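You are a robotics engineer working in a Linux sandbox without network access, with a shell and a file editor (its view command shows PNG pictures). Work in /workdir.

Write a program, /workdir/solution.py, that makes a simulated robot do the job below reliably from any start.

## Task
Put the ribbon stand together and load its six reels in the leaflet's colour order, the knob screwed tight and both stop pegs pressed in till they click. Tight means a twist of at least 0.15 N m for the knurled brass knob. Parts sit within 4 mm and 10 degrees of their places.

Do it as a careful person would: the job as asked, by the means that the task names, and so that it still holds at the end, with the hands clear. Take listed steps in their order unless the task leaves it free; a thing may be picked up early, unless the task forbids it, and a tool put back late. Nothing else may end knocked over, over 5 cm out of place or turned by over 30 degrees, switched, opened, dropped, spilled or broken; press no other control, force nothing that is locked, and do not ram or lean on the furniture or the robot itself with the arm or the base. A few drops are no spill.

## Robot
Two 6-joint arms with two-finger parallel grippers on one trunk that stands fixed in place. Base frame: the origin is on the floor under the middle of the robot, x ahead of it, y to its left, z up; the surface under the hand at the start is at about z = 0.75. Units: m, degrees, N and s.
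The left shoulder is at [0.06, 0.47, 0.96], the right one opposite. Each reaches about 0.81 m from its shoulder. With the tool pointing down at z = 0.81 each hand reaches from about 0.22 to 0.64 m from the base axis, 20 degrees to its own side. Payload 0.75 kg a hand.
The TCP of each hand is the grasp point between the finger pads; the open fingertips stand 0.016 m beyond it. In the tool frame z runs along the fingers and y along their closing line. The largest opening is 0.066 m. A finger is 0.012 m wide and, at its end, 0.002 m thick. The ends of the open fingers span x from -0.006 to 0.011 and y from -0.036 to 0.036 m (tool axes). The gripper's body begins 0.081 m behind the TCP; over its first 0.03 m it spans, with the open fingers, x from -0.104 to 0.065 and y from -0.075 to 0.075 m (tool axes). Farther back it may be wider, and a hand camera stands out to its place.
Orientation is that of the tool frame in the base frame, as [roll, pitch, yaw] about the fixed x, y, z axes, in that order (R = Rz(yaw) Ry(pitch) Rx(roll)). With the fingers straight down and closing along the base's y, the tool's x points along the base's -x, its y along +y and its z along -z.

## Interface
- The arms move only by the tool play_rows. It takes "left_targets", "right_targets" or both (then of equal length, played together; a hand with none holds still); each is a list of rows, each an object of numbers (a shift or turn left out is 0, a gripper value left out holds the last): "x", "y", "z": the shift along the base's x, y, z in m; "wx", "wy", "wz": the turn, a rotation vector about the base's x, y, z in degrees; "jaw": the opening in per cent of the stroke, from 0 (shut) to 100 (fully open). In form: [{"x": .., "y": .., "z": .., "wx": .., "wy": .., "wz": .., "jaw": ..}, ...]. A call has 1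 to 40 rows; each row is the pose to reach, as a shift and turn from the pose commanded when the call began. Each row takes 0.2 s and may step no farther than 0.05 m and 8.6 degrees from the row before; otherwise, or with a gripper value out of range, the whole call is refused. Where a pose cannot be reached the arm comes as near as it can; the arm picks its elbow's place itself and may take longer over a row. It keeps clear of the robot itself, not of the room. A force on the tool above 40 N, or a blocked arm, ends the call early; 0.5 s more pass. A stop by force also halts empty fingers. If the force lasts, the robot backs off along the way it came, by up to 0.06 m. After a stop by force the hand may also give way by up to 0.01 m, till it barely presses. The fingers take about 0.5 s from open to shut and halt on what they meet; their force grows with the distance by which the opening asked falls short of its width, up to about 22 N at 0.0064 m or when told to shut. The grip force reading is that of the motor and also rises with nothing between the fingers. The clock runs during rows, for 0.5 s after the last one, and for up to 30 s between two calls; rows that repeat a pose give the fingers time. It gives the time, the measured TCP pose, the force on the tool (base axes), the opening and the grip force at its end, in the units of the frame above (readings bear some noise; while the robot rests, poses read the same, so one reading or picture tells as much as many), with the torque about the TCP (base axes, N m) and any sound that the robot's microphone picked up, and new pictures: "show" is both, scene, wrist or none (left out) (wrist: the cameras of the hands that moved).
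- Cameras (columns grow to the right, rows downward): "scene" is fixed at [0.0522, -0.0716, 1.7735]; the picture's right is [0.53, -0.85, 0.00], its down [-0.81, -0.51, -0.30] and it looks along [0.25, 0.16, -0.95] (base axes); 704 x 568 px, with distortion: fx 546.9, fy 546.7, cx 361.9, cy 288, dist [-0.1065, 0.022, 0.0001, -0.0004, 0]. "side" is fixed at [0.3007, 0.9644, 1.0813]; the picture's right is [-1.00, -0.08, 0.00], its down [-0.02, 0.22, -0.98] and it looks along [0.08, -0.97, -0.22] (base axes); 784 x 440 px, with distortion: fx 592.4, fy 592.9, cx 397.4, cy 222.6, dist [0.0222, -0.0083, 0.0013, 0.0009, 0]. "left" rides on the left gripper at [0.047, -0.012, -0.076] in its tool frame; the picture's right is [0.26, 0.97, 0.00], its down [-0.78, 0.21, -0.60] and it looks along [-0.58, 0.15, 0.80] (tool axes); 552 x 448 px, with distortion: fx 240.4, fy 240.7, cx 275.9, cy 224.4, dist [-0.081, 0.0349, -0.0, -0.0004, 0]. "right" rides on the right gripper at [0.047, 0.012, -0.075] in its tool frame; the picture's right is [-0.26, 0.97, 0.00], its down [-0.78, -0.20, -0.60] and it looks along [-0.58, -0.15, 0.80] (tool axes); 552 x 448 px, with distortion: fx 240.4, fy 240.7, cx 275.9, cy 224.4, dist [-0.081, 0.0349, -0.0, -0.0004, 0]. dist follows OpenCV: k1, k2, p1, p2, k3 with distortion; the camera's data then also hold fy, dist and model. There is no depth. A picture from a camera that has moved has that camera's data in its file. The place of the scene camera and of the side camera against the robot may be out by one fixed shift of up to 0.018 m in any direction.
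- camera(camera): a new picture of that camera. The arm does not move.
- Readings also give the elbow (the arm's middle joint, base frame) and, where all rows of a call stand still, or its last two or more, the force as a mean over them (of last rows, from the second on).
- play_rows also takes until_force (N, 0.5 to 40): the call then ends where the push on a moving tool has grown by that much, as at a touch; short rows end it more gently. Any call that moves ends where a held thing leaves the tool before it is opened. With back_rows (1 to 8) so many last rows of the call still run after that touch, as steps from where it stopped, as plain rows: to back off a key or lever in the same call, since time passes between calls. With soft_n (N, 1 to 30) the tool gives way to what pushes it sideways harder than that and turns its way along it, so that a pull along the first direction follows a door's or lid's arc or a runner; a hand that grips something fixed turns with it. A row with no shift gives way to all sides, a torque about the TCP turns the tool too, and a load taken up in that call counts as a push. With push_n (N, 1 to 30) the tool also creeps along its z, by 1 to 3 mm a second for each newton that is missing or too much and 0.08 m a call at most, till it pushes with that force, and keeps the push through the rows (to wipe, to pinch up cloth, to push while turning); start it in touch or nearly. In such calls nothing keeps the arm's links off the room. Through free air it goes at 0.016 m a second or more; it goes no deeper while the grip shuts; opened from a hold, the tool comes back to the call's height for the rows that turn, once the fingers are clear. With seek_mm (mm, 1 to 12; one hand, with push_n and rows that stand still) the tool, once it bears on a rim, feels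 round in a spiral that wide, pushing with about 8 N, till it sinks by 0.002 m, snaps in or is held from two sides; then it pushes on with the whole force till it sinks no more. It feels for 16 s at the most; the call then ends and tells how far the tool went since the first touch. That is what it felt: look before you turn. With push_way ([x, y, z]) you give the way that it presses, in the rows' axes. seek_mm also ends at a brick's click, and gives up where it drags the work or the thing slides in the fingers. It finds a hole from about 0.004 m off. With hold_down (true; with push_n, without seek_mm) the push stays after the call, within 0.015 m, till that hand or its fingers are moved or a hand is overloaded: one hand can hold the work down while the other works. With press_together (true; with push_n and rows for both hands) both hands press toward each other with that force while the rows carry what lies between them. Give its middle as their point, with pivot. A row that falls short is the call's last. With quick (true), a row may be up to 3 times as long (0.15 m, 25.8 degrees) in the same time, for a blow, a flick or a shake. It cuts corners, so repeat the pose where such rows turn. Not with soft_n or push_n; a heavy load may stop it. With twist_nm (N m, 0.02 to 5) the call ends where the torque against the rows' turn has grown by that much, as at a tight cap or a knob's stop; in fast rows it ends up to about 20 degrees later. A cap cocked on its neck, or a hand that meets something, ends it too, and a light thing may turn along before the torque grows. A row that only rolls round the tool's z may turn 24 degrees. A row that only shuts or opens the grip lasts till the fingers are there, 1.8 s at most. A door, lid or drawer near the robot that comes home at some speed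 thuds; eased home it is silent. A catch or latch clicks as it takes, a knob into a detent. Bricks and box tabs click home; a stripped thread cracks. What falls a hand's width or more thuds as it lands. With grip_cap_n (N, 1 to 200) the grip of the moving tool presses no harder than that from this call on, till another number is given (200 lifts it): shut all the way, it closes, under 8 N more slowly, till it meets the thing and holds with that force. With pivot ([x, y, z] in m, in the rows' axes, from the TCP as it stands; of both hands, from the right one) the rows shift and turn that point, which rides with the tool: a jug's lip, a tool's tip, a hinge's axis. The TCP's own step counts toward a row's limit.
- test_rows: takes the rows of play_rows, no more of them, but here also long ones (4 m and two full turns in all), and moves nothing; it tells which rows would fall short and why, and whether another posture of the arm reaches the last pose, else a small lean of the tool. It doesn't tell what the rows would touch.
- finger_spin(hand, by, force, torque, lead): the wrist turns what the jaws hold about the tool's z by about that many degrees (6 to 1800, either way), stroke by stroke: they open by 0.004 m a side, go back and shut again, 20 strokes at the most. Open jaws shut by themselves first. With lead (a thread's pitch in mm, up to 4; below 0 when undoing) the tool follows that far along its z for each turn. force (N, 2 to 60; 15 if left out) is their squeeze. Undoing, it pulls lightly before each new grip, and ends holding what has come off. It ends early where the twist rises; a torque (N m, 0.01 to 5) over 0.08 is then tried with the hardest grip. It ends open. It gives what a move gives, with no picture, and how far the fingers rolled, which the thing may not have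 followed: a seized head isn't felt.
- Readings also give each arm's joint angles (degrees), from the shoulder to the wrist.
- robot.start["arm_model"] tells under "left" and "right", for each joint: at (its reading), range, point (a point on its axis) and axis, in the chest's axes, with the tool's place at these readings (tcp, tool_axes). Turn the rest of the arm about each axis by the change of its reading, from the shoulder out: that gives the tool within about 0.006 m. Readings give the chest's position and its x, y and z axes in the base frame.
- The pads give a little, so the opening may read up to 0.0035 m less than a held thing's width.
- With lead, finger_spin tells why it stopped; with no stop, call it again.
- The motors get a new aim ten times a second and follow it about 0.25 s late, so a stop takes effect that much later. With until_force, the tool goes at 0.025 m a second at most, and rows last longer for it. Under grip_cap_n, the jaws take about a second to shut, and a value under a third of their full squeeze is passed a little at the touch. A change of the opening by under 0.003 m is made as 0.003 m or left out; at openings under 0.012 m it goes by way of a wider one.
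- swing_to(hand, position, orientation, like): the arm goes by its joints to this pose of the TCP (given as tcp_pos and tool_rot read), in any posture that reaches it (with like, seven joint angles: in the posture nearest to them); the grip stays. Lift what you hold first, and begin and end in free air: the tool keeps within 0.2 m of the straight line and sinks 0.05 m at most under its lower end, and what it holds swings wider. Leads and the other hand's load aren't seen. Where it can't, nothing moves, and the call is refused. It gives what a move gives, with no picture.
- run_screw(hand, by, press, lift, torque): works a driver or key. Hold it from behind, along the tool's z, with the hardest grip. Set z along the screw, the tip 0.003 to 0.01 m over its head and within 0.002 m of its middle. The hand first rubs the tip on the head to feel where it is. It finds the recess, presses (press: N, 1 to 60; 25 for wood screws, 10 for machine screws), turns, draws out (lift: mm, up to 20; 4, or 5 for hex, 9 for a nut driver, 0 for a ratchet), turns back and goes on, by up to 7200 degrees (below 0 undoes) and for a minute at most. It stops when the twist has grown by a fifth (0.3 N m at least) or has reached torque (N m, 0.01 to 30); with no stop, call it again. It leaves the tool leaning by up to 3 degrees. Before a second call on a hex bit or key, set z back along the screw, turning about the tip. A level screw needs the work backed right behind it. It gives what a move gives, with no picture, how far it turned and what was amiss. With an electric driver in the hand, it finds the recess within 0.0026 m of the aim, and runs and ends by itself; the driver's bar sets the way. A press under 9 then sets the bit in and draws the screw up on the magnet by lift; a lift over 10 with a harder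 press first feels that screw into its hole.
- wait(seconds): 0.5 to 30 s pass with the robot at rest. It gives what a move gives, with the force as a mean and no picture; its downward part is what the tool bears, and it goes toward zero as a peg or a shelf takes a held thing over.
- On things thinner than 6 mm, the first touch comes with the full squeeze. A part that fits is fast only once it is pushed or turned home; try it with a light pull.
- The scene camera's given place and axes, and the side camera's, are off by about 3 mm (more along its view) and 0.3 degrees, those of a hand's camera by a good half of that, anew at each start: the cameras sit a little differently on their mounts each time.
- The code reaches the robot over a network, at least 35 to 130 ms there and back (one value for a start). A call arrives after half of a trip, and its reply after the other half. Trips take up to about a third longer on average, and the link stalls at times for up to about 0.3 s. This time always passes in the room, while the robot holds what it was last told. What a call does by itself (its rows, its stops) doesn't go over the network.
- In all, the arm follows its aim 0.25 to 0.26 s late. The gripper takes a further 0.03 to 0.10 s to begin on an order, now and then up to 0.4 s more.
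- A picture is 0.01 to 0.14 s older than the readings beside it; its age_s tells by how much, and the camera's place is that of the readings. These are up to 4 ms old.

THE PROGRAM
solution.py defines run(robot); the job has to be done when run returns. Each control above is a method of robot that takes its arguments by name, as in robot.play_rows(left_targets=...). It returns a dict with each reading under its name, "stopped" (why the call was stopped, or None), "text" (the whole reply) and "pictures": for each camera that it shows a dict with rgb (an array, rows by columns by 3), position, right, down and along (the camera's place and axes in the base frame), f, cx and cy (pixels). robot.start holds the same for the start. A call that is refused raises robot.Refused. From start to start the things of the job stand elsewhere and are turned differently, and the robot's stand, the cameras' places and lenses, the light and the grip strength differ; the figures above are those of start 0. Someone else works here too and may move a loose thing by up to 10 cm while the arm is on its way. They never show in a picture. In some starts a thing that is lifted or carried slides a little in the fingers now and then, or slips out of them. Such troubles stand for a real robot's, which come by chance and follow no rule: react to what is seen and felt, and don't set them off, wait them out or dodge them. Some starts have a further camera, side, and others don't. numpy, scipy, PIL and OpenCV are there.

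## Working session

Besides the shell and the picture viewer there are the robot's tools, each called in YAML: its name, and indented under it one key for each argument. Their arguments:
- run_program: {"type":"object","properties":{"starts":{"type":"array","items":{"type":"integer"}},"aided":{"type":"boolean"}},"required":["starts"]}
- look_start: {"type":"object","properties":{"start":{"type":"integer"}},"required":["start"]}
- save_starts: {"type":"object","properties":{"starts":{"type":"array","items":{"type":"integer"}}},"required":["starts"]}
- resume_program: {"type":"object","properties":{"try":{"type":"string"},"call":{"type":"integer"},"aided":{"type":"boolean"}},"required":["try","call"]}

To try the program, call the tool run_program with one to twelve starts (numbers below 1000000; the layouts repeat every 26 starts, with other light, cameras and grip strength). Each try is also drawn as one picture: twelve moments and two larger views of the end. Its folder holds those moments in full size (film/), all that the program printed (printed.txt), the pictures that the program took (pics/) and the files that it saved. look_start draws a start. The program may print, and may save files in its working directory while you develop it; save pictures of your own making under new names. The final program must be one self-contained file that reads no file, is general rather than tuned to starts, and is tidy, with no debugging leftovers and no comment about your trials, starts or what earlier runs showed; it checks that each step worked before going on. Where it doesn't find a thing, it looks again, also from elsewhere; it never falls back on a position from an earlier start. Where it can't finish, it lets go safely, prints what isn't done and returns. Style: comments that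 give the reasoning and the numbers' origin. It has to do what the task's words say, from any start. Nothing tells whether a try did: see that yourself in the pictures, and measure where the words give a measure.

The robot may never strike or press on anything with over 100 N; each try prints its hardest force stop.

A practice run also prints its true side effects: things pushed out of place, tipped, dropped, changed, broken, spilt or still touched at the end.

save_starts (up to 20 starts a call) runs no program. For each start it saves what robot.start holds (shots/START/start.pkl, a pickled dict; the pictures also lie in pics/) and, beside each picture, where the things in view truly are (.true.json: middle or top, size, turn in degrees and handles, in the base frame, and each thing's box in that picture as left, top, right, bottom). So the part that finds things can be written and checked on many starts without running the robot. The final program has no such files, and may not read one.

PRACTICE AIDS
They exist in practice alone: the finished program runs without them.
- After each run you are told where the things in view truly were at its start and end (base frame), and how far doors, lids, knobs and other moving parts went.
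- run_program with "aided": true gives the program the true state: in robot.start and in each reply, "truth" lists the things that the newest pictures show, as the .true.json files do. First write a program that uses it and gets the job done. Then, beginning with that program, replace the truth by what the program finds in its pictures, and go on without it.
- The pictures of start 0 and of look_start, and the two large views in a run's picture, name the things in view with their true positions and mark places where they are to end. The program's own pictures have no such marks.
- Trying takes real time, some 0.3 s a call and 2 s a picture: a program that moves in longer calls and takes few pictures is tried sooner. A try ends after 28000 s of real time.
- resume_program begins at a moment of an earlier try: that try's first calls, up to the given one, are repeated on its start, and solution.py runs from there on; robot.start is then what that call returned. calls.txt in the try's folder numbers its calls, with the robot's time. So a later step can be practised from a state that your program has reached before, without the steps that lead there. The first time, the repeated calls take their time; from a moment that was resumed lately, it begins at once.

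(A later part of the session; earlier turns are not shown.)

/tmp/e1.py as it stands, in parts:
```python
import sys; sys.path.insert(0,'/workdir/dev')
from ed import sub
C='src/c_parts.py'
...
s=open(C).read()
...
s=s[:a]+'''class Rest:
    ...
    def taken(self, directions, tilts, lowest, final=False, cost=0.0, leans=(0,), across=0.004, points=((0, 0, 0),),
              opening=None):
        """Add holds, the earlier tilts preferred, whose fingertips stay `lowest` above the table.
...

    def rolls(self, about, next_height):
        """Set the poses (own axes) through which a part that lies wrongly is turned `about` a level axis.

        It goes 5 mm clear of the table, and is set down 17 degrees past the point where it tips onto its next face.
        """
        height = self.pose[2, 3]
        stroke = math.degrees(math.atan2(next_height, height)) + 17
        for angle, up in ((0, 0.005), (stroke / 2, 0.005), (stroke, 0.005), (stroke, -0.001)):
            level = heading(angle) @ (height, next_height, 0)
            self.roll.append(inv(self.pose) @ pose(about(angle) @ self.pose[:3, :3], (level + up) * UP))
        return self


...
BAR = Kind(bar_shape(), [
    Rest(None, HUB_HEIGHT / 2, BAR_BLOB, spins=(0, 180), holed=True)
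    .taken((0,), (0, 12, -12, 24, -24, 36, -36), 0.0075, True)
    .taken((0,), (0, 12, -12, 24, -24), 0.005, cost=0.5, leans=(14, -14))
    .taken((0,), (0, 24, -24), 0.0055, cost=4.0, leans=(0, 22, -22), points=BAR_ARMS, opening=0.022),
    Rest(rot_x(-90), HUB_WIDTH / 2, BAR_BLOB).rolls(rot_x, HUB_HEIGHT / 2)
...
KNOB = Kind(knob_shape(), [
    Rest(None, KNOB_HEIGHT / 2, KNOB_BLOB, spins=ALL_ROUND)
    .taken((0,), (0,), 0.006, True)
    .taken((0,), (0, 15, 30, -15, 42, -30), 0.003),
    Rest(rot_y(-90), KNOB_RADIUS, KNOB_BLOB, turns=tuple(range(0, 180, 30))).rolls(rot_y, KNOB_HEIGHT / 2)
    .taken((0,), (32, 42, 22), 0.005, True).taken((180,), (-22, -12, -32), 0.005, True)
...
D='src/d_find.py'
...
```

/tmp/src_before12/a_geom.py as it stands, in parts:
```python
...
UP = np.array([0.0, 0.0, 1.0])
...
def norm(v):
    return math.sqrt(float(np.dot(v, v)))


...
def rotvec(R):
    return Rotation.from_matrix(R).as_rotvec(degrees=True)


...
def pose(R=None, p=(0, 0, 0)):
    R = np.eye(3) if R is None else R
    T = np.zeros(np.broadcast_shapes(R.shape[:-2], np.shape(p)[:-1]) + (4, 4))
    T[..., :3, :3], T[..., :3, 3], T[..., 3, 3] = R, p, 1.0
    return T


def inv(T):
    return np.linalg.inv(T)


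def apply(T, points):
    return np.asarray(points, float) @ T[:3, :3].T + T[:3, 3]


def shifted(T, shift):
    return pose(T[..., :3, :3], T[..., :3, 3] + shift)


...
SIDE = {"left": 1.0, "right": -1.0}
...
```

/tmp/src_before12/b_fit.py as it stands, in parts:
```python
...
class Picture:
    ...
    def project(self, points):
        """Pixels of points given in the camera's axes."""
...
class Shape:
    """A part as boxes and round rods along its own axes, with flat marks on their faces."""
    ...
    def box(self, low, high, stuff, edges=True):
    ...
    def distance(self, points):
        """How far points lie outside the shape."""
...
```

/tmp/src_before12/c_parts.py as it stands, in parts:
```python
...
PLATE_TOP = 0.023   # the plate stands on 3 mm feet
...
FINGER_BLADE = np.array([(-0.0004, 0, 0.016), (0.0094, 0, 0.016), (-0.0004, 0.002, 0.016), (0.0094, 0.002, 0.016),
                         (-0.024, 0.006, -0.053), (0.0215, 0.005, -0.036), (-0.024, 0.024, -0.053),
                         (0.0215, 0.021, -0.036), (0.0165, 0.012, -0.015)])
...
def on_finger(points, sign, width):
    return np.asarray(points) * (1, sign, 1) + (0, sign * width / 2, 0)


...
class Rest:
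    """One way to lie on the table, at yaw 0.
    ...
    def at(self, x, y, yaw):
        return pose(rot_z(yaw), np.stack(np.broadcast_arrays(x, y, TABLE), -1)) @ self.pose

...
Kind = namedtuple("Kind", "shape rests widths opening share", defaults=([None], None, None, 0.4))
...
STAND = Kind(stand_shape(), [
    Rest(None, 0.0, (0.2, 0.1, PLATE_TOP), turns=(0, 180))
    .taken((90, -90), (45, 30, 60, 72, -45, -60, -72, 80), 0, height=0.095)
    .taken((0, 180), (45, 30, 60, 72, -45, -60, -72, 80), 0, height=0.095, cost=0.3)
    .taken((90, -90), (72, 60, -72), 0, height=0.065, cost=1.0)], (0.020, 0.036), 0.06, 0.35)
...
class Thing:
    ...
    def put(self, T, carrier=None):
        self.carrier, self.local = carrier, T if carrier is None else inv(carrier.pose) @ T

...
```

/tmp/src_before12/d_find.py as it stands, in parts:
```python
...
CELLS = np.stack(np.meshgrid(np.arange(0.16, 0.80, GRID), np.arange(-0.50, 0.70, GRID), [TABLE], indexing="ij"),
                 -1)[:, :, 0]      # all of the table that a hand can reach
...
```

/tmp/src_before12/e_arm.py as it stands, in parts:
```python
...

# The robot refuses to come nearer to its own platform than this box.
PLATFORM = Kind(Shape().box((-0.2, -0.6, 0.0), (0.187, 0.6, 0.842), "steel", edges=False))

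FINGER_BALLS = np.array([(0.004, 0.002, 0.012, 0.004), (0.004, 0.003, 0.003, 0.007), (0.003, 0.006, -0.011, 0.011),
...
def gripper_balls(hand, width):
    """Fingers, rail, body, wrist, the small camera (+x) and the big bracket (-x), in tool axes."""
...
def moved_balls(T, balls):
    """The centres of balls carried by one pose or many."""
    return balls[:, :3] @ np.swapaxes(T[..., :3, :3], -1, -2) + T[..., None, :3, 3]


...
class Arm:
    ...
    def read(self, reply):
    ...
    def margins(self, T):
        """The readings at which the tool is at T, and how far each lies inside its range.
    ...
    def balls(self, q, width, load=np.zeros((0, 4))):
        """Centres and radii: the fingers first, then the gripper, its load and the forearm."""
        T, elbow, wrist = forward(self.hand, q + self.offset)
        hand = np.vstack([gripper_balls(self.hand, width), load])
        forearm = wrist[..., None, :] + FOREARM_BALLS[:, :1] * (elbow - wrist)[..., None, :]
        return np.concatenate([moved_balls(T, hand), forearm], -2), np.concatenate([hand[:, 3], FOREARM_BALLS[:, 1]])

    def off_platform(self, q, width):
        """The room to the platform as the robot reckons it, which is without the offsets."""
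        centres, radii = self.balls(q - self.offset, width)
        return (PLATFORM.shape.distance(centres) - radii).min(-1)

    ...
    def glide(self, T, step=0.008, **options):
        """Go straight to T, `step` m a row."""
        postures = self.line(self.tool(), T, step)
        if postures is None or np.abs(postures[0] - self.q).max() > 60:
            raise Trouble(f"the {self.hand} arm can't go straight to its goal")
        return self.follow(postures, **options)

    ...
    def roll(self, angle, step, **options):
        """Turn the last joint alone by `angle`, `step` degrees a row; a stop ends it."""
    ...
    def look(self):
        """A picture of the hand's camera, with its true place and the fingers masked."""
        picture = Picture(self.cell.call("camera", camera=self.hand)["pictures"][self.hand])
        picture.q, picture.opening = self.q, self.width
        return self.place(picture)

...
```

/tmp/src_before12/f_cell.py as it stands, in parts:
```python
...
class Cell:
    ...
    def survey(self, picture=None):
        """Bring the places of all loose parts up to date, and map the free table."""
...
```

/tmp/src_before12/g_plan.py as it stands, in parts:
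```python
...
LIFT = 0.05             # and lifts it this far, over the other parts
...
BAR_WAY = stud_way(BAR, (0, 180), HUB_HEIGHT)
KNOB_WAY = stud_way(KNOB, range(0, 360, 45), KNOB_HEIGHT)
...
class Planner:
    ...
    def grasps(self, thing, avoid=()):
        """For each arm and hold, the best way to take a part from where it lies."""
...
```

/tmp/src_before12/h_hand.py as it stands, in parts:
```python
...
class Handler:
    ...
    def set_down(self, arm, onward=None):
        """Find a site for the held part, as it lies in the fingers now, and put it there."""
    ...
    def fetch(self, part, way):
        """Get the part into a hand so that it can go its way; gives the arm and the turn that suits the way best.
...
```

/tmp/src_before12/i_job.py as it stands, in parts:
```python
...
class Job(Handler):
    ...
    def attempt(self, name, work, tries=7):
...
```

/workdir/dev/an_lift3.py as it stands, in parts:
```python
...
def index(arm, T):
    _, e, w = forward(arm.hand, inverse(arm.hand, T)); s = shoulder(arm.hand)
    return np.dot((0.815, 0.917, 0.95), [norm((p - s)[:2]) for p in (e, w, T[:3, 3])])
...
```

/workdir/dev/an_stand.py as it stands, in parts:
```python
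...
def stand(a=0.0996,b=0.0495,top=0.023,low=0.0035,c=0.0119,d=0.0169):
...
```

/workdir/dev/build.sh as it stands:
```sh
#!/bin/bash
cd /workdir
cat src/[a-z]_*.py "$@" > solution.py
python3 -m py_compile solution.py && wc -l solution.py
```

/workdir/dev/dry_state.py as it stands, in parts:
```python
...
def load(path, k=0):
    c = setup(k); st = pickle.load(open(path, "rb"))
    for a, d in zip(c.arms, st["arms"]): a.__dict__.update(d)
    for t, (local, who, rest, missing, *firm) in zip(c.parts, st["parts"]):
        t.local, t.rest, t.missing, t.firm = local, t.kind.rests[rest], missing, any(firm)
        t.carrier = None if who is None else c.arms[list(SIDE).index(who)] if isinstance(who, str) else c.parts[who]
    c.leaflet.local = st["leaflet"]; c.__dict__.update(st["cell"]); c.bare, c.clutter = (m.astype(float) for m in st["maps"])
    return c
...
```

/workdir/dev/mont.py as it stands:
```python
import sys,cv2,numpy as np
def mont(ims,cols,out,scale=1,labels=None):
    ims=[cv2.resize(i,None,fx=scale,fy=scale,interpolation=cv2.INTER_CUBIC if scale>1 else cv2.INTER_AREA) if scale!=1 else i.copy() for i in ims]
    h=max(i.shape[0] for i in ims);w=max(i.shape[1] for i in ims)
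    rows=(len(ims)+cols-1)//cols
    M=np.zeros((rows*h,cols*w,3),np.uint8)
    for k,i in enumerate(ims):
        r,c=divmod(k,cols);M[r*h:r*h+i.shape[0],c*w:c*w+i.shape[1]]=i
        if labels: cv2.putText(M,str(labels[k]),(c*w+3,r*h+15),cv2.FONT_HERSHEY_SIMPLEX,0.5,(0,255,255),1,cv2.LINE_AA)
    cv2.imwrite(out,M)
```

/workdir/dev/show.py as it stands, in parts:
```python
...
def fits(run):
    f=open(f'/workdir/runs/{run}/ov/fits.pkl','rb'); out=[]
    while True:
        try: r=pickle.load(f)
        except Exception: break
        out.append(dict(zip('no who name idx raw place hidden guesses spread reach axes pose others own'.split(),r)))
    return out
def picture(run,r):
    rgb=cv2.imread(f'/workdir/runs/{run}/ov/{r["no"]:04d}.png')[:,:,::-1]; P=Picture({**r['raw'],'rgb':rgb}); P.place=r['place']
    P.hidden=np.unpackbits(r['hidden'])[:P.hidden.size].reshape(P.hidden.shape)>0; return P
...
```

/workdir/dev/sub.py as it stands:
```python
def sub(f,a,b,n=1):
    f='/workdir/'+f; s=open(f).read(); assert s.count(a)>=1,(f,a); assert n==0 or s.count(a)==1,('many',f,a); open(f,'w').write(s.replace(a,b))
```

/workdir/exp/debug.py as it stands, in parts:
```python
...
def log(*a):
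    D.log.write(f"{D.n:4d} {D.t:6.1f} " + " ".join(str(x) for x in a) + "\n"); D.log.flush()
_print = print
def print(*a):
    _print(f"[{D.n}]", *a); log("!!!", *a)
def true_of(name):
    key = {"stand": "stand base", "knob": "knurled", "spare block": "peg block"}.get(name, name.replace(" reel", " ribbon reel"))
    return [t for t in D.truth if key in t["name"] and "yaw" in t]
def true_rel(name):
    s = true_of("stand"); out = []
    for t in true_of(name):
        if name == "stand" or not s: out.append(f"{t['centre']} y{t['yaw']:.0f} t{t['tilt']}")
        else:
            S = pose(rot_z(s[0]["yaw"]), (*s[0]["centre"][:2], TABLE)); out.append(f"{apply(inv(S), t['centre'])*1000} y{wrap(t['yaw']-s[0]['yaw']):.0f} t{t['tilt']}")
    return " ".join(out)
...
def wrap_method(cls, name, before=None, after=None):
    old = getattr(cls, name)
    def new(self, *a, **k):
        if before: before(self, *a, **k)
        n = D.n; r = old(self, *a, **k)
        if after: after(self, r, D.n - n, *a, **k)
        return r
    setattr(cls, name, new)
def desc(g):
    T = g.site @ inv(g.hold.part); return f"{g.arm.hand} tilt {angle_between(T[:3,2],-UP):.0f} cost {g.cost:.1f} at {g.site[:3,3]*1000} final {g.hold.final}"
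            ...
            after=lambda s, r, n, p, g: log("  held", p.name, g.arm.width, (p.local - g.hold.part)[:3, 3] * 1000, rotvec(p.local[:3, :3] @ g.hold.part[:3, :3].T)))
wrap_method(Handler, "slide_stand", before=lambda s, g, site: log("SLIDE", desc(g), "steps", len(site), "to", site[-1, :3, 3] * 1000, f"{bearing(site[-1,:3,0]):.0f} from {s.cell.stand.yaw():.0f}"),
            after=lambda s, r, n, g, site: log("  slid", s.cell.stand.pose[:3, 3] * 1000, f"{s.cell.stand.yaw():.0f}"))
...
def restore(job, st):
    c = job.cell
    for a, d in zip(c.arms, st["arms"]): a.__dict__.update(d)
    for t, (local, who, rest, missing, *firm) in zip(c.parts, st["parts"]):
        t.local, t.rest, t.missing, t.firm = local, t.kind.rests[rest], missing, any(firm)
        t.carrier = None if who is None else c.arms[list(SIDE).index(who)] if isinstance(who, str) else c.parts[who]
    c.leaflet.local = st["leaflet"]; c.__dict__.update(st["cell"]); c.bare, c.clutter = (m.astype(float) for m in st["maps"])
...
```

```bash
cd /workdir; diff -rq src /tmp/src_before12; sed -i 's/from ed import sub/from sub import sub/; s/def rolls(self, about, next_height)/def rolls(self, rot_about, next_height)/; s/is turned `about` a level axis/is turned about a level axis/; s/pose(about(angle) @/pose(rot_about(angle) @/' /tmp/e1.py; python3 /tmp/e1.py && cat > exp/k4.py <<'EOF'

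def resumed(robot, path):
    os.makedirs("ov", exist_ok=True); D.log = open("log.txt", "w"); D.fits = open("ov/fits.pkl", "wb")
    st = pickle.load(open(path, "rb"))
    robot.start = robot.wait(seconds=0.5); robot.start["pictures"] = {h: robot.camera(camera=h)["pictures"][h] for h in SIDE}
    job = Job(Cell(robot)); keep = [(a.q, a.aim, a.width) for a in job.cell.arms]; restore(job, st)
    for a, k in zip(job.cell.arms, keep): a.q, a.aim, a.width = k
    return job
def run(robot):
    path, which = open("/workdir/v/which.txt").read().split()
    job = resumed(robot, path); cell = job.cell
    for p in cell.parts: p.missing = True
    try:
        for name in which.split(","):
            part, way = dict(bar=(cell.bar, BAR_WAY), knob=(cell.knob, KNOB_WAY))[name]; part.fallen = True
            def work():
                cell.survey(); arm, _ = job.fetch(part, way); _print(name, "in hand", true_of(part.name)); job.set_down(arm)
            with suppress(Trouble): job.attempt(name, work, 3)
    except Exception:
        log(traceback.format_exc()); _print(traceback.format_exc()[-600:])
    D.truth = robot.camera(camera="scene")["truth"]
    _print("calls", D.n, true_rel("cross bar"), true_rel("knob"))
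EOF
python3 - <<'EOF'
import sys; sys.path.insert(0,'/workdir/dev')
from sub import sub
sub('exp/debug.py','''wrap_method(Handler, "slide_stand"''','''wrap_method(Handler, "roll_over", before=lambda s, p, g: log("ROLL", p.name, p.kind.rests.index(p.rest), desc(g)))
wrap_method(Cell, "check_rest", before=lambda c, pic, p, fit: log("    rest", p.kind.rests.index(p.rest), "TRUE", true_rel(p.name)))
wrap_method(Handler, "slide_stand"''')
EOF
dev/build.sh exp/debug.py exp/k4.py; echo /workdir/runs/046_start86/ov/state_0209.pkl knob,bar > v/which.txt
cd dev; python3 - <<'EOF'
from lib import *
for K in (BAR,KNOB):
    for r in K.rests:
        print(len(r.holds), [ (round(norm(rotvec(s[:3,:3]))), round(1000*(r.pose@s)[2,3],1)) for s in r.roll])
        for h in r.holds:
            if h.final and r.roll:
                T=r.pose@r.roll[-1]@inv(h.part); T0=r.pose@inv(h.part)
                w=0.012 if K is BAR else 0.0226
                lo=lambda T,w:1000*min(apply(T,on_finger(FINGER_BLADE,s,w))[:,2].min() for s in(-1,1))
                b=gripper_balls('left',w)[16:]; body=lambda T:1000*(moved_balls(T,b)[:,2]-b[:,3]).min()
                print('   tips %.1f -> %.1f  body %.0f -> %.0f'%(lo(T0,h.opening or K.opening),lo(T,w+0.01),body(T0),body(T)))
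EOF
```

```text
2770 solution.py
71 []
120 [(0, np.float64(15.0)), (28, np.float64(17.6)), (56, np.float64(17.2)), (56, np.float64(11.2))]
   tips 1.6 -> 0.9  body 70 -> 50
   tips 1.6 -> 0.9  body 70 -> 50
   tips 1.6 -> 0.9  body 66 -> 47
   tips 1.6 -> 0.9  body 66 -> 47
   tips 1.6 -> 0.9  body 64 -> 45
   tips 1.6 -> 0.9  body 64 -> 45
   tips 1.6 -> 0.9  body 70 -> 50
   tips 1.6 -> 0.9  body 70 -> 50
   tips 1.6 -> 0.9  body 59 -> 47
   tips 1.6 -> 0.9  body 59 -> 47
   tips 1.6 -> 0.9  body 64 -> 45
   tips 1.6 -> 0.9  body 64 -> 45
7 []
14 [(0, np.float64(16.3)), (27, np.float64(18.9)), (54, np.float64(18.5)), (54, np.float64(12.5))]
   tips 5.0 -> 7.1  body 51 -> 77
   tips 5.0 -> 8.1  body 34 -> 99
   tips 5.0 -> 6.3  body 65 -> 52
   tips 5.0 -> 5.4  body 75 -> 51
   tips 5.0 -> 4.8  body 96 -> 34
   tips 5.0 -> 6.2  body 51 -> 66
10 [(0, np.float64(13.5)), (35, np.float64(18.4)), (70, np.float64(18.5)), (70, np.float64(12.5))]
   tips 2.5 -> 7.3  body 38 -> 53
   tips 2.5 -> 7.8  body 28 -> 68
   tips 2.5 -> 5.7  body 54 -> 38
   tips 2.5 -> 5.4  body 68 -> 28
```

resume_program:
  try: "046_start86"
  call: 209
  aided: true

```text
start 86: the program ran to its end; ended at 579 s after 120 calls; force stops 0; side effects: none; picture: runs/049_start86/film.png
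truly, at the start (base frame, m): ribbon stand base middle [0.444, 0.084, 0.82], turned -91.0 degrees; cross bar middle [0.227, 0.115, 0.758], turned 76.0 degrees; purple ribbon reel middle [0.333, 0.281, 0.762], turned -75.0 degrees; blue ribbon reel middle [0.4, 0.386, 0.762], turned 177.0 degrees; green ribbon reel middle [0.445, -0.083, 0.762], turned 47.0 degrees; yellow ribbon reel middle [0.46, 0.262, 0.762], turned 150.0 degrees; pink ribbon reel middle [0.233, -0.082, 0.762], turned 92.0 degrees; red ribbon reel middle [0.332, -0.139, 0.762], turned -53.0 degrees; knurled brass knob middle [0.32, 0.103, 0.758], turned -50.0 degrees; stop peg middle [0.44, -0.153, 0.756], turned 44.0 degrees; stop peg middle [0.353, 0.039, 0.756], turned 163.0 degrees; peg block middle [0.3, 0.025, 0.758], turned -90.0 degrees; spacer strip middle [0.32, -0.35, 0.754], turned -88.0 degrees; ribbon stand leaflet middle [0.638, 0.102, 0.883], turned -89.0 degrees; purple album page middle [0.495, -0.34, 0.77], turned -89.0 degrees; spacer strip middle [0.32, -0.403, 0.754], turned -91.0 degrees
truly, at the end (base frame, m): ribbon stand base middle [0.444, 0.084, 0.82], turned -91.0 degrees; cross bar middle [0.181, 0.129, 0.76], turned 76.0 degrees; purple ribbon reel middle [0.333, 0.278, 0.762], turned -74.0 degrees; blue ribbon reel middle [0.4, 0.377, 0.762], turned 178.0 degrees; green ribbon reel middle [0.444, -0.084, 0.762], turned 43.0 degrees; yellow ribbon reel middle [0.459, 0.263, 0.762], turned 150.0 degrees; pink ribbon reel middle [0.233, -0.082, 0.762], turned 92.0 degrees; red ribbon reel middle [0.332, -0.139, 0.762], turned -53.0 degrees; knurled brass knob middle [0.307, 0.152, 0.758], turned -165.0 degrees; stop peg middle [0.434, -0.155, 0.757], turned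 -44.0 degrees; stop peg middle [0.269, 0.055, 0.757], turned 87.0 degrees; ribbon stand leaflet middle [0.638, 0.102, 0.883], turned -89.0 degrees; peg block middle [0.3, 0.025, 0.758], turned -91.0 degrees; album back board middle [0.32, -0.65, 0.788], turned -90.0 degrees; spacer strip middle [0.32, -0.509, 0.754], turned -92.0 degrees; spacer strip middle [0.32, -0.456, 0.754], turned -89.0 degrees
knob in hand [{'name': 'knurled brass knob', 'centre': [0.308, 0.162, 0.809], 'size': [0.023, 0.023, 0.017], 'yaw': -165.0, 'tilt': 0, 'foot_top_z': [0.8, 0.818]}]
[79] bar: the cross bar is not where it was
[88] bar: the cross bar is not where it was
[113] bar: the cross bar is not in the fingers
calls 116 [ -40.4 -263.7   10. ] y167 t90 [ -65.6 -138.2    8. ] y-74 t0
```

```bash
cd /workdir; grep -v "find .* reel\|find stop\|find spare\|find stand" runs/049_start86/log.txt | cut -c1-170 | head -90
```

```text
   1    0.0     find cross bar False  0 pic 1
   1    0.0     find knob True [304.2 148.5 758.3] 0 pic 1
   1    0.0 survey ['cross bar unknown', 'stop peg off 17']
   1    0.0 PICK knob left tilt 0 cost 0.0 at [304.2 148.5 758.3] final True
   3  378.5   travel left 2 miss [-3.  -0.8  3.5] q [ 54.4  21.4 104.6  -4.5  56.8   5.1]
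   4  378.5     fit watch knob pic 4 share 0.88 n 37 off [0.4 0.9 1. ] [0.1 0.1 0. ]
   4  378.5     rest 0 TRUE [ -64.4 -149.1    8. ] y-163 t180
   4  378.5     fit check_rest knob pic 4 share 0.88 n 37 off [0.4 0.9 1. ] [0.1 0.1 0. ]
   4  378.5     fit check_rest knob pic 4 share 0.55 n 24 off [ 1.4  0.2 -0.3] [-0.1 -0.1 31.6]
   4  378.5     fit check_rest knob pic 4 share 0.88 n 37 off [0.4 0.9 1. ] [ 0.   0.2 -0. ]
   5  380.1 ROLL knob 2 left tilt 38 cost 0.2 at [304.6 149.4 759.4] final True
   7  387.0   travel left 2 miss [-4.5 -0.5  5.4] q [ 72.9  41.6  80.8 -31.7  89.2 137.4]
   8  387.0     fit watch knob pic 8 share 1.00 n 44 off [ 2.4  0.4 -0.1] [-0.4  0.2  0. ]
   8  387.0     rest 2 TRUE [ -64.4 -149.1    8. ] y-163 t180
  13  392.4   settle True 5 [ 0.3 -0.2  0.2] 0.3 q [ 69.9  43.1  86.2 -33.8  81.4 138.1]
  14  392.4     fit watch knob pic 14 share 1.00 n 57 off [-0.6 -0.6  1.6] [-0.9  0.3  0. ]
  17  395.5   settle True 3 [ 0.3 -0.9  0.4] 0.1 q [ 68.2  44.5  88.9 -34.9  77.4 139.3]
  18  397.1   jaw (0.0, 4) 0.0217
  24  406.9   jaw (0.0327,) 0.0327
  26  413.8   travel left 1 miss [-0.6  0.3 -0.2] q [-20.2 -15.  100.    0.1  85.2  -0.2]
  27  413.8     find cross bar False  0 pic 27
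  27  413.8 survey ['cross bar unknown', 'stop peg off 17']
  27  413.8 ROLL knob 1 left tilt 22 cost 0.2 at [306.  149.1 762.2] final True
  29  423.2   travel left 2 miss [-0.3 -0.   0.5] q [ 66.4  32.   91.5 -23.2  73.8 -49.2]
  30  423.2     fit watch knob pic 30 share 0.77 n 33 off [5.6 6.9 0.6] [ 0.1 -0.1  0.3]
  30  423.2     rest 1 TRUE [ -70.5 -144.3   12. ] y-119 t90
  30  423.2     fit check_rest knob pic 30 share 0.53 n 20 off [2.3 1.9 0.8] [-0.2 -0.1 -0. ]
  30  423.2     fit check_rest knob pic 30 share 0.79 n 34 off [5.6 6.8 0.6] [ -0.2   0.  179.6]
  30  423.2     fit check_rest knob pic 30 share 0.43 n 17 off [4.4 5.7 1.4] [-0.2  0.1  0. ]
  33  427.0   settle True 3 [ 0.2 -0.1  1.4] 0.5 q [ 63.6  34.1  95.8 -24.4  66.8 -49.3]
  34  427.0     fit watch knob pic 34 share 1.00 n 54 off [-0.9 -0.6  2.4] [ 0.  -0.  -0.4]
  37  430.2   settle True 3 [ 0.1 -0.7 -0.2] 0.2 q [ 62.8  36.8  97.6 -26.2  62.6 -48.3]
  38  431.8   jaw (0.0, 4) 0.0217
  44  440.9   jaw (0.0327,) 0.0327
  47  450.4   travel left 2 miss [-0.2  0.2  0.7] q [-19.9 -15.1 100.   -0.2  84.9  -0.1]
  48  450.4     find cross bar False  0 pic 48
  48  450.4 survey ['cross bar unknown', 'stop peg off 17']
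  48  450.4 PICK knob left tilt 0 cost 0.7 at [312.1 154.2 759.4] final True
  50  458.2   travel left 2 miss [-1.9 -0.8 -0.5] q [ 52.9  22.2 103.9  -4.6  57.3   3.5]
  51  458.2     fit watch knob pic 51 share 0.88 n 37 off [ 3.7  6.3 -0.3] [ 0.3 -0.2  0. ]
  51  458.2     rest 0 TRUE [ -75.6 -137.3    8. ] y-74 t0
  56  463.6   settle True 5 [-0.   0.2  0.1] 0.2 q [ 51.5  26.5 106.2  -4.2  50.4   1.6]
  57  463.6     fit watch knob pic 57 share 0.95 n 52 off [-0.2  0.1  1.5] [-0.1  0.1  0. ]
  60  466.6   settle True 3 [0.2 0.1 0. ] 0.3 q [ 51.4  30.3 106.6  -4.1  46.3   1.8]
  61  468.2   jaw (0.0, 4) 0.0221
  63  470.5     fit measure_hold knob pic 63 share 1.00 n 42 off [ 0.7 -0.4  0.4] [ 1.2  0.2 -0. ]
  63  470.5   held knob 0.0221 [-0.2  0.2 -0.6] [-0.7  0.9  0. ]
  63  470.5 PUT knob [315.  150.  758.5] -45
  64  472.3   travel left 1 miss [0.2 0.2 0.1] q [ 52.3  24.7 104.7  -3.8  52.7   2.3]
  65  472.3     fit measure_hold knob pic 65 share 1.00 n 41 off [ 0.  -0.1 -0.1] [0.3 0.2 0. ]
  69  477.7   jaw (0.0361,) 0.036
  72  485.9   travel left 2 miss [-1.  -1.4 -0.7] q [-19.9 -15.1 100.2   0.1  85.1  -0.2]
  73  485.9     find cross bar False  0 pic 73
  73  485.9 survey ['cross bar unknown', 'stop peg off 17']
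  74  493.4   travel left 1 miss [-1.2  0.8 -1.3] q [ 36.6  -8.1 119.3  -4.5  71.9   7.3]
  75  493.4     find cross bar False  0 pic 75
  76  499.8   travel left 1 miss [ 0.2 -0.5 -0.2] q [ 69.7   8.5 105.  -24.9  51.8  76.5]
  77  499.8     find cross bar True [478.6  68.8 782.6] 1 pic 77
  77  499.8 PICK cross bar left tilt 0 cost 1.6 at [478.6  68.8 782.6] final False
  78  508.9   travel left 1 miss [-0.4 -0.4  0.3] q [ 40.6  44.8  58.8  -4.3  79.5 -55.5]
  79  508.9     fit watch cross bar pic 79 share 0.29 n 54 off [11.  -3.   2.6] [0.2 0.2 3.1]
  79  508.9     rest 1 TRUE [ -40.4 -263.7   10. ] y167 t90
  79  508.9     fit check_rest cross bar pic 79 share 0.26 n 50 off [-2.2 -2.5  0.2] [-0.   0.1 -0.6]
  79  508.9     fit check_rest cross bar pic 79 share 0.29 n 54 off [11.  -3.   2.6] [0.2 0.2 3.1]
  79  508.9 !!! bar: the cross bar is not where it was
  81  511.6   jaw (0.0337,) 0.0338
  84  518.5   travel left 2 miss [-0.2 -0.3 -0.6] q [-20.1 -15.  100.1   0.2  85.    0.1]
  85  518.5     find cross bar True [406.3 139.1 782.9] 1 pic 85
  85  518.5 survey ['cross bar off 225', 'stop peg off 17']
  85  518.5 ROLL cross bar 1 left tilt 22 cost 2.6 at [406.3 139.1 782.9] final True
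  87  527.4   travel left 2 miss [-1.   0.6  0.2] q [ 52.   17.6 110.9 -30.8  43.  155. ]
  88  527.4     fit watch cross bar pic 88 share 0.31 n 51 off [  0.5 -15.2  -0.6] [ 0.1 -0.6 -1.8]
  88  527.4     rest 1 TRUE [ -40.4 -263.7   10. ] y167 t90
  88  527.4     fit check_rest cross bar pic 88 share 0.23 n 42 off [  2.  -14.8   3.5] [-0.1  0.4  1.7]
  88  527.4     fit check_rest cross bar pic 88 share 0.31 n 51 off [  0.5 -15.2  -0.6] [ 0.1 -0.6 -1.8]
  88  527.4 !!! bar: the cross bar is not where it was
  90  530.1   jaw (0.0337,) 0.0338
  93  536.7   travel left 2 miss [ 0.2 -0.2  1.8] q [-20.  -15.1  99.8   0.1  85.    0.2]
  94  536.7     find cross bar False  1 pic 94
  94  536.7 survey ['cross bar unknown', 'stop peg off 17']
  95  544.2   travel left 1 miss [-0.3  0.5 -1.2] q [ 36.5  -7.8 119.   -4.4  72.1   7.2]
  96  544.2     find cross bar False  1 pic 96
  97  550.5   travel left 1 miss [ 1.1 -0.2  1. ] q [ 69.6   8.2 105.3 -25.1  51.3  76.5]
  98  550.5     find cross bar True [498.2  58.9 782.9] 0 pic 98
  98  550.5 PICK cross bar left tilt 0 cost 4.5 at [498.2  58.9 782.9] final False
  99  559.9   travel left 1 miss [-0.4  0.5  1.1] q [ 37.2  44.7  58.6  -4.3  79.8 -58.4]
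 100  559.9     fit watch cross bar pic 100 share 0.41 n 76 off [-3.3  2.1  0.3] [-0.8 -0.  -0.5]
 100  559.9     rest 0 TRUE [ -40.4 -263.7   10. ] y167 t90
 100  559.9     fit check_rest cross bar pic 100 share 0.41 n 76 off [-3.3  2.1  0.3] [-0.8 -0.  -0.5]
 100  559.9     fit check_rest cross bar pic 100 share 0.48 n 75 off [-3.2  9.  -0.7] [-0.   0.  -0.5]
```

```bash
cd /workdir/dev; cat > /tmp/t.py <<'EOF'
import sys; sys.path.insert(0,'/workdir/dev')
from show import *
ims=[]
for run,no in (('046_start83',33),('046_start83',54),('046_start86',33)):
    r=[r for r in fits(run) if r['no']==no][0]; P=picture(run,r); im=(255*(P.rgb[:,:,::-1]/255.)**0.45).astype(np.uint8).copy()
    for (x,z),c in (((0.18,0.84),(0,255,0)),((0.18,0.80),(0,0,255)),((0.18,0.78),(255,0,0)),((0.15,0.75),(0,255,255))):
        pts=np.array([(x,y,z) for y in np.arange(-.3,.4,.01)]); s=apply(inv(P.place),pts); s=s[(s[:,2]>0.02)&(np.hypot(s[:,0],s[:,1])<1.5*s[:,2])]
        for p in P.project(s): cv2.circle(im,tuple(map(int,p)),1,c,-1)
    ims.append(im)
cv2.imwrite('/workdir/v/a.png',np.hstack(ims))
EOF
python3 /tmp/t.py; ls ../runs/049_start86/pics | grep left | tail -8
```

```text
349_left.json
349_left.png
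351_left.json
351_left.png
354_left.json
354_left.png
361_left.json
361_left.png
```

View /workdir/v/a.png

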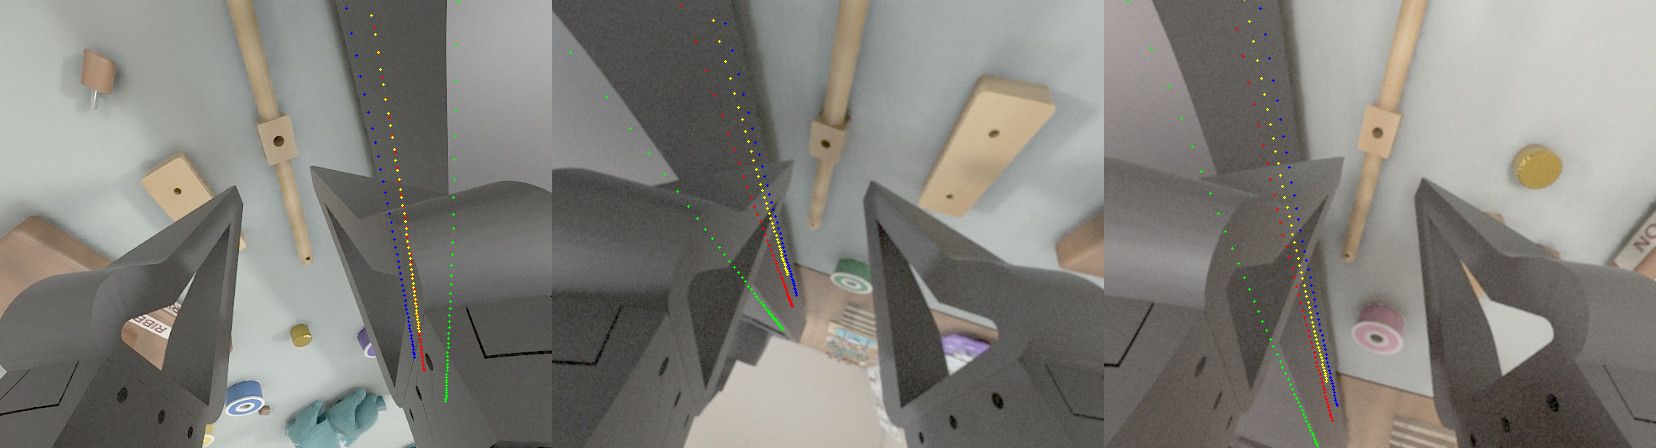

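```bash
cd /workdir; cat > /tmp/e2.py <<'EOF'
import sys; sys.path.insert(0,'/workdir/dev')
from sub import sub
E='src/e_arm.py'
sub(E,'''# The robot refuses to come nearer to its own platform than this box.
PLATFORM_EDGE = 0.187
PLATFORM = Kind(Shape().box((-0.2, -0.6, 0.0), (PLATFORM_EDGE, 0.6, 0.842), "steel", edges=False))''','''# The robot's own platform juts out 2 cm above the table's near edge.
PLATFORM_EDGE = 0.181
PLATFORM = Kind(Shape().box((-0.2, -0.6, 0.77), (PLATFORM_EDGE, 0.6, 0.836), "steel", edges=False))''')
sub(E,'''        """The room to the platform as the robot reckons it, which is without the offsets."""
        centres, radii = self.balls(q - self.offset, width)
        return (PLATFORM.shape.distance(centres) - radii).min(-1)''','''        """The room to the platform as the robot reckons it: without the offsets, and 6 mm short of it."""
        centres, radii = self.balls(q - self.offset, width)
        return (PLATFORM.shape.distance(centres) - radii).min(-1) - 0.006''')
H='src/h_hand.py'
sub(H,'''        # A part that has rolled under the platform's edge comes out as it rises.
        under = PLATFORM_EDGE - moved_balls(part.pose, part.shape.balls)[:, 0].min()
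        arm.way_out = shifted(arm.pose, (max(under, 0.0), 0, LIFT))
''','''        # A part that has rolled under the platform is drawn out first.
        under = PLATFORM_EDGE + 0.003 - (moved_balls(part.pose, part.shape.balls)[:, 0] - part.shape.balls[:, 3]).min()
        if under > 0:
            arm.glide(shifted(arm.pose, (under, 0, 0)), 0.004)
        arm.way_out = shifted(arm.pose, LIFT * UP)
''')
F='src/f_cell.py'
sub(F,'''            fits.append(look(STAND.shape.distance(apply(inv(self.stand.pose), CELLS + 0.01 * UP)) < 0.001, PLATE_TOP))
''','''            fit = look(STAND.shape.distance(apply(inv(self.stand.pose), CELLS + 0.01 * UP)) < 0.001, PLATE_TOP)
            # The plate's own edges can pass for half of a part.
            fits.append(fit if fit and fit.share > 0.7 else None)
''')
EOF
python3 /tmp/e2.py; dev/build.sh exp/debug.py exp/k4.py; echo /workdir/runs/046_start86/ov/state_0209.pkl bar > v/which.txt; cat > dev/lq.sh <<'EOF'
#!/bin/bash
# quiet log: dev/lq.sh 050_86 [from] [to] [width]
f=/workdir/runs/${1/_/_start}/log.txt
awk -v a=${2:-0} -v b=${3:-99999} '$1>=a && $1<=b' $f | grep -v "find .* reel\|find spare\|find stand\|  settle\|  travel\|  jaw\|pressed\|  wind\|  roll \|fit check_rest\|fit measure\|regrip" | cut -c1-${4:-150}
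EOF
chmod +x dev/lq.sh
```

```text
2774 solution.py
```

resume_program:
  try: "046_start86"
  call: 209
  aided: true

```text
start 86: the program ran to its end; ended at 408 s after 16 calls; force stops 0; side effects: none; picture: runs/050_start86/film.png
truly, at the start (base frame, m): ribbon stand base middle [0.444, 0.084, 0.82], turned -91.0 degrees; cross bar middle [0.227, 0.115, 0.758], turned 76.0 degrees; purple ribbon reel middle [0.333, 0.281, 0.762], turned -75.0 degrees; blue ribbon reel middle [0.4, 0.386, 0.762], turned 177.0 degrees; green ribbon reel middle [0.445, -0.083, 0.762], turned 47.0 degrees; yellow ribbon reel middle [0.46, 0.262, 0.762], turned 150.0 degrees; pink ribbon reel middle [0.233, -0.082, 0.762], turned 92.0 degrees; red ribbon reel middle [0.332, -0.139, 0.762], turned -53.0 degrees; knurled brass knob middle [0.32, 0.103, 0.758], turned -50.0 degrees; stop peg middle [0.44, -0.153, 0.756], turned 44.0 degrees; stop peg middle [0.353, 0.039, 0.756], turned 163.0 degrees; peg block middle [0.3, 0.025, 0.758], turned -90.0 degrees; spacer strip middle [0.32, -0.35, 0.754], turned -88.0 degrees; ribbon stand leaflet middle [0.638, 0.102, 0.883], turned -89.0 degrees; purple album page middle [0.495, -0.34, 0.77], turned -89.0 degrees; spacer strip middle [0.32, -0.403, 0.754], turned -91.0 degrees
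truly, at the end (base frame, m): ribbon stand base middle [0.444, 0.084, 0.82], turned -91.0 degrees; cross bar middle [0.181, 0.129, 0.76], turned 76.0 degrees; purple ribbon reel middle [0.333, 0.278, 0.762], turned -74.0 degrees; blue ribbon reel middle [0.4, 0.377, 0.762], turned 178.0 degrees; green ribbon reel middle [0.444, -0.084, 0.762], turned 43.0 degrees; yellow ribbon reel middle [0.459, 0.263, 0.762], turned 150.0 degrees; pink ribbon reel middle [0.233, -0.082, 0.762], turned 92.0 degrees; red ribbon reel middle [0.332, -0.139, 0.762], turned -53.0 degrees; knurled brass knob middle [0.296, 0.151, 0.758], turned 106.0 degrees; stop peg middle [0.434, -0.155, 0.757], turned -44.0 degrees; stop peg middle [0.269, 0.055, 0.757], turned 87.0 degrees; teal t-shirt middle [0.363, 0.552, 0.772], its own corners (two of the hem, then the upper outer ends) [[0.311, 0.545, 0.755], [0.33, 0.553, 0.752], [0.4, 0.495, 0.751], [0.278, 0.63, 0.751]], the middle of its top edge [0.41, 0.596, 0.752], 23% lying open; album back board middle [0.32, -0.65, 0.788], turned -90.0 degrees; spacer strip middle [0.32, -0.509, 0.754], turned -92.0 degrees; spacer strip middle [0.32, -0.456, 0.754], turned -89.0 degrees; blue album page middle [0.495, -0.65, 0.77], turned -89.0 degrees
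[8] bar: no hand can get at the cross bar
[11] bar: no hand can get at the cross bar
[12] bar: no hand can get at the cross bar
calls 12 [ -40.4 -263.7   10. ] y167 t90 [ -64.4 -149.1    8. ] y-163 t180
```

```bash
cd /workdir; dev/lq.sh 050_86 | head -70
```

```text
   1    0.0     find cross bar False  0 pic 1
   1    0.0     find knob True [304.2 148.5 758.3] 0 pic 1
   1    0.0     find stop peg True [ 445.8 -155.7  756.5] 0 pic 1
   1    0.0     find stop peg True [285.9  52.1 756.5] 0 pic 1
   1    0.0 survey ['cross bar unknown', 'stop peg off 17']
   3  377.7     find cross bar False  0 pic 3
   5  384.1     find cross bar False  0 pic 5
   8  393.6     find cross bar True [187.1 126.2 757.5] 0 pic 8
   8  393.6 !!! bar: no hand can get at the cross bar
  11  405.1 survey ['stop peg off 17']
  11  405.1 !!! bar: no hand can get at the cross bar
  12  405.1 survey ['stop peg off 17']
  12  405.1 !!! bar: no hand can get at the cross bar
```

```bash
cd /workdir/dev; cat dry_state.py | head -30; cat lib.py | head -30
```

```text
src = open("dry.py").read(); exec(src[:src.index("def dry(")])
def load(path, k=0):
    c = setup(k); st = pickle.load(open(path, "rb"))
    for a, d in zip(c.arms, st["arms"]): a.__dict__.update(d)
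    for t, (local, who, rest, missing, *firm) in zip(c.parts, st["parts"]):
        t.local, t.rest, t.missing, t.firm = local, t.kind.rests[rest], missing, any(firm)
        t.carrier = None if who is None else c.arms[list(SIDE).index(who)] if isinstance(who, str) else c.parts[who]
    c.leaflet.local = st["leaflet"]; c.__dict__.update(st["cell"]); c.bare, c.clutter = (m.astype(float) for m in st["maps"])
    return c
def dry_place(c, tag=""):
    p = Planner(c); ways = [BAR_WAY, KNOB_WAY] + END_WAYS; out = [tag]; t0 = time.time()
    for it in range(16):
        S0 = c.stand.pose
        now = p.work_costs(S0[None], ways)[0]
        if now <= 4: break
        g, run, inw = p.stand_run(ways)
        if g is None: out.append(f"NONE {now:.1f}"); break
        if inw:
            t = inw[0]; cc, gg, s = p.lay_down(t, p.grasps(t), None, [Thing("room", LOADED, place=run[-1])], run[1:])
            if gg is None: out.append(f"CANT {t.name[:4]}"); p.failures[t] += 1; continue
            out.append(f"aside {t.name[:4]} {cc:.1f}"); t.put(s); continue
        f = lambda T: f"({T[0,3]*1000:.0f},{T[1,3]*1000:.0f},{bearing(T[:3,0]):.0f})"
        out.append(f"{f(S0)}-{len(run)}>{f(run[-1])} {desc(g)} w{p.work_costs(run[-1:], ways)[0]:.1f} blk{p.gaps(run, c.block).min()*1000:.0f} lf{p.gaps(run, c.leaflet).min()*1000:.0f}")
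        c.stand.put(run[-1])
    print(*out, f"{time.time()-t0:.0f}s", sep=" | ", flush=True)
if __name__ == "__main__": dry_place(load(sys.argv[1]))
import sys,pickle,glob,json,time
sys.path.insert(0,'/workdir/dev')
from mont import mont
for f in sorted(glob.glob('/workdir/src/[a-y]_*.py')): exec(compile(open(f).read(),f,'exec'))
np.set_printoptions(precision=4,suppress=True,linewidth=200)
def overlay(pic,items,zoom=2,box=None):
    im=cv2.resize(pic.rgb.astype(np.uint8)[:,:,::-1],None,fx=zoom,fy=zoom,interpolation=cv2.INTER_CUBIC)
    allp=[]
    for k,(sh,X) in enumerate(items):
        _,px,n,st,w=visible_edges(pic,sh,X,[i for j,i in enumerate(items) if j!=k])
        allp.append(px)
        for p,s in zip(px,st):
            q=np.rint((p+0.5)*zoom-0.5).astype(int)
            cv2.circle(im,tuple(map(int,q)),1 if zoom>2.5 else 0,(0,255,0) if s.any() else (255,255,0),-1)
    if box=='auto':
        p=np.vstack(allp); 
        if len(p)==0: return im
        lo=np.maximum(p.min(0)-10,0);hi=p.max(0)+10; box=[*lo,*hi]
    if box is not None:
        b=(np.array(box)*zoom).astype(int); im=im[b[1]:b[3],b[0]:b[2]]
    return im
def handlog(run):
    out=[];last=None
    for tag,r in pickle.load(open(f'/workdir/runs/{run}/log.pkl','rb')):
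        if 'left_tcp_pos' in r: last=r
        for c,p in (r.get('pictures') or {}).items():
            out.append((tag,c,p,last,r.get('truth')))
    return out
def readT(r,h): return pose(Rotation.from_euler('xyz',r[h+'_tool_rot'],degrees=True).as_matrix(),r[h+'_tcp_pos'])
def darkmask(P):
```

```bash
cd /workdir/dev; cat > /tmp/t.py <<'EOF'
import os; os.chdir('/workdir/dev'); import sys; sys.path.insert(0,'.')
s=open('dry_state.py').read(); exec(s[:s.index('if __name__')])
c=load('../runs/046_start86/ov/state_0209.pkl'); p=Planner(c); c.bar.missing=False
for x,yaw in ((.187,76),(.197,76),(.207,76),(.197,90),(.207,90),(.217,90)):
    c.bar.put(BAR.rests[0].at(x,.126,yaw)); g=p.grasps(c.bar); print(x,yaw,len(g),[ (desc(k),(inv(k.hold.part)[0,3]*1000).round()) for k in g[:2]])
c.bar.put(BAR.rests[0].at(.187,.126,76))
for lean in (22,30,38):
  for tilt in (0,24,-24):
    for d,l in ((0,lean),(180,-lean)):
        r=Rest(None,.008,None).taken((d,),(tilt,),0.0055,leans=(l,),points=[(0.1,0,0)]); T=c.bar.pose@inv(r.holds[0].part)
        for arm in c.arms:
            q,m=arm.margins(T)
            if m.min()>4:
                ce,ra=arm.balls(q-arm.offset,.022); dd=PLATFORM.shape.distance(ce)-ra-.006
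                print(lean,tilt,d,arm.hand,T[:3,2].round(2),(dd.min()*1000).round(1),dd.argmin())
EOF
python3 /tmp/t.py
```

```text
0.187 76 0 []
0.197 76 6 [('lt22', np.float64(-91.0)), ('lt22', np.float64(99.0))]
0.207 76 12 [('lt22', np.float64(-26.0)), ('lt22', np.float64(34.0))]
0.197 90 0 []
0.207 90 0 []
0.217 90 24 [('lt22', np.float64(99.0)), ('lt22', np.float64(64.0))]
22 0 0 left [-0.36  0.09 -0.93] 0.7 13
22 0 180 left [-0.36  0.09 -0.93] 1.6 4
22 24 0 left [-0.23  0.48 -0.85] -3.2 13
22 24 180 left [-0.43 -0.31 -0.85] -2.4 1
22 -24 0 left [-0.43 -0.31 -0.85] -3.7 9
22 -24 180 left [-0.23  0.48 -0.85] -18.0 28
30 0 0 left [-0.49  0.12 -0.87] 6.9 9
30 0 180 left [-0.49  0.12 -0.87] 8.0 2
30 24 0 left [-0.34  0.51 -0.79] 4.8 13
30 24 180 left [-0.54 -0.28 -0.79] -0.2 0
30 -24 0 left [-0.54 -0.28 -0.79] -1.4 8
30 -24 180 left [-0.34  0.51 -0.79] -7.6 28
38 0 0 left [-0.6   0.15 -0.79] 7.7 8
38 0 180 left [-0.6   0.15 -0.79] 8.8 0
38 24 0 left [-0.45  0.53 -0.72] 12.7 13
38 24 180 left [-0.64 -0.26 -0.72] 1.1 0
38 -24 0 left [-0.64 -0.26 -0.72] -0.2 8
38 -24 180 left [-0.45  0.53 -0.72] 2.2 28
```

```bash
cd /workdir; python3 - <<'EOF'
import sys; sys.path.insert(0,'/workdir/dev')
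from sub import sub
C='src/c_parts.py'
sub(C,"0.095, -0.095), (1, 0, 0))","0.1, -0.1), (1, 0, 0))")
sub(C,"0.0055, cost=4.0, leans=(0, 22, -22), points=BAR_ARMS, opening=0.022)","0.0058, cost=4.0, leans=(0, 28, -28), points=BAR_ARMS, opening=0.02)")
sub(C,"0.0065, cost=1.0, leans=(0, 22, -22), points=BAR_ARMS, opening=0.022)","0.007, cost=1.0, leans=(0, 28, -28), points=BAR_ARMS, opening=0.022)")
EOF
dev/build.sh exp/debug.py exp/k4.py
```

```text
2774 solution.py
```

resume_program:
  try: "046_start86"
  call: 209
  aided: true

```text
start 86: the program ran to its end; ended at 508 s after 86 calls; force stops 0; side effects: none; picture: runs/051_start86/film.png
truly, at the start (base frame, m): ribbon stand base middle [0.444, 0.084, 0.82], turned -91.0 degrees; cross bar middle [0.227, 0.115, 0.758], turned 76.0 degrees; purple ribbon reel middle [0.333, 0.281, 0.762], turned -75.0 degrees; blue ribbon reel middle [0.4, 0.386, 0.762], turned 177.0 degrees; green ribbon reel middle [0.445, -0.083, 0.762], turned 47.0 degrees; yellow ribbon reel middle [0.46, 0.262, 0.762], turned 150.0 degrees; pink ribbon reel middle [0.233, -0.082, 0.762], turned 92.0 degrees; red ribbon reel middle [0.332, -0.139, 0.762], turned -53.0 degrees; knurled brass knob middle [0.32, 0.103, 0.758], turned -50.0 degrees; stop peg middle [0.44, -0.153, 0.756], turned 44.0 degrees; stop peg middle [0.353, 0.039, 0.756], turned 163.0 degrees; peg block middle [0.3, 0.025, 0.758], turned -90.0 degrees; spacer strip middle [0.32, -0.35, 0.754], turned -88.0 degrees; ribbon stand leaflet middle [0.638, 0.102, 0.883], turned -89.0 degrees; purple album page middle [0.495, -0.34, 0.77], turned -89.0 degrees; spacer strip middle [0.32, -0.403, 0.754], turned -91.0 degrees
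truly, at the end (base frame, m): ribbon stand base middle [0.444, 0.084, 0.82], turned -91.0 degrees; cross bar middle [0.581, 0.454, 0.758], turned -164.0 degrees; purple ribbon reel middle [0.333, 0.278, 0.762], turned -74.0 degrees; blue ribbon reel middle [0.4, 0.377, 0.762], turned 178.0 degrees; green ribbon reel middle [0.444, -0.084, 0.762], turned 43.0 degrees; yellow ribbon reel middle [0.459, 0.263, 0.762], turned 150.0 degrees; pink ribbon reel middle [0.233, -0.082, 0.762], turned 92.0 degrees; red ribbon reel middle [0.332, -0.139, 0.762], turned -53.0 degrees; knurled brass knob middle [0.296, 0.151, 0.758], turned 106.0 degrees; stop peg middle [0.434, -0.155, 0.757], turned -44.0 degrees; stop peg middle [0.269, 0.055, 0.757], turned 87.0 degrees; teal t-shirt middle [0.363, 0.552, 0.772], its own corners (two of the hem, then the upper outer ends) [[0.311, 0.545, 0.755], [0.33, 0.553, 0.752], [0.4, 0.495, 0.751], [0.278, 0.63, 0.751]], the middle of its top edge [0.41, 0.596, 0.752], 23% lying open; album back board middle [0.32, -0.65, 0.788], turned -90.0 degrees; spacer strip middle [0.32, -0.509, 0.754], turned -92.0 degrees; ribbon stand leaflet middle [0.638, 0.102, 0.883], turned -89.0 degrees; spacer strip middle [0.32, -0.456, 0.754], turned -89.0 degrees
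bar in hand [{'name': 'cross bar', 'centre': [0.608, 0.477, 0.808], 'size': [0.226, 0.02, 0.016], 'yaw': -176.0, 'tilt': 0, 'foot_top_z': [0.8, 0.816]}]
calls 82 [-372.3  130.5    8. ] y-73 t0 [ -64.4 -149.1    8. ] y-163 t180
```

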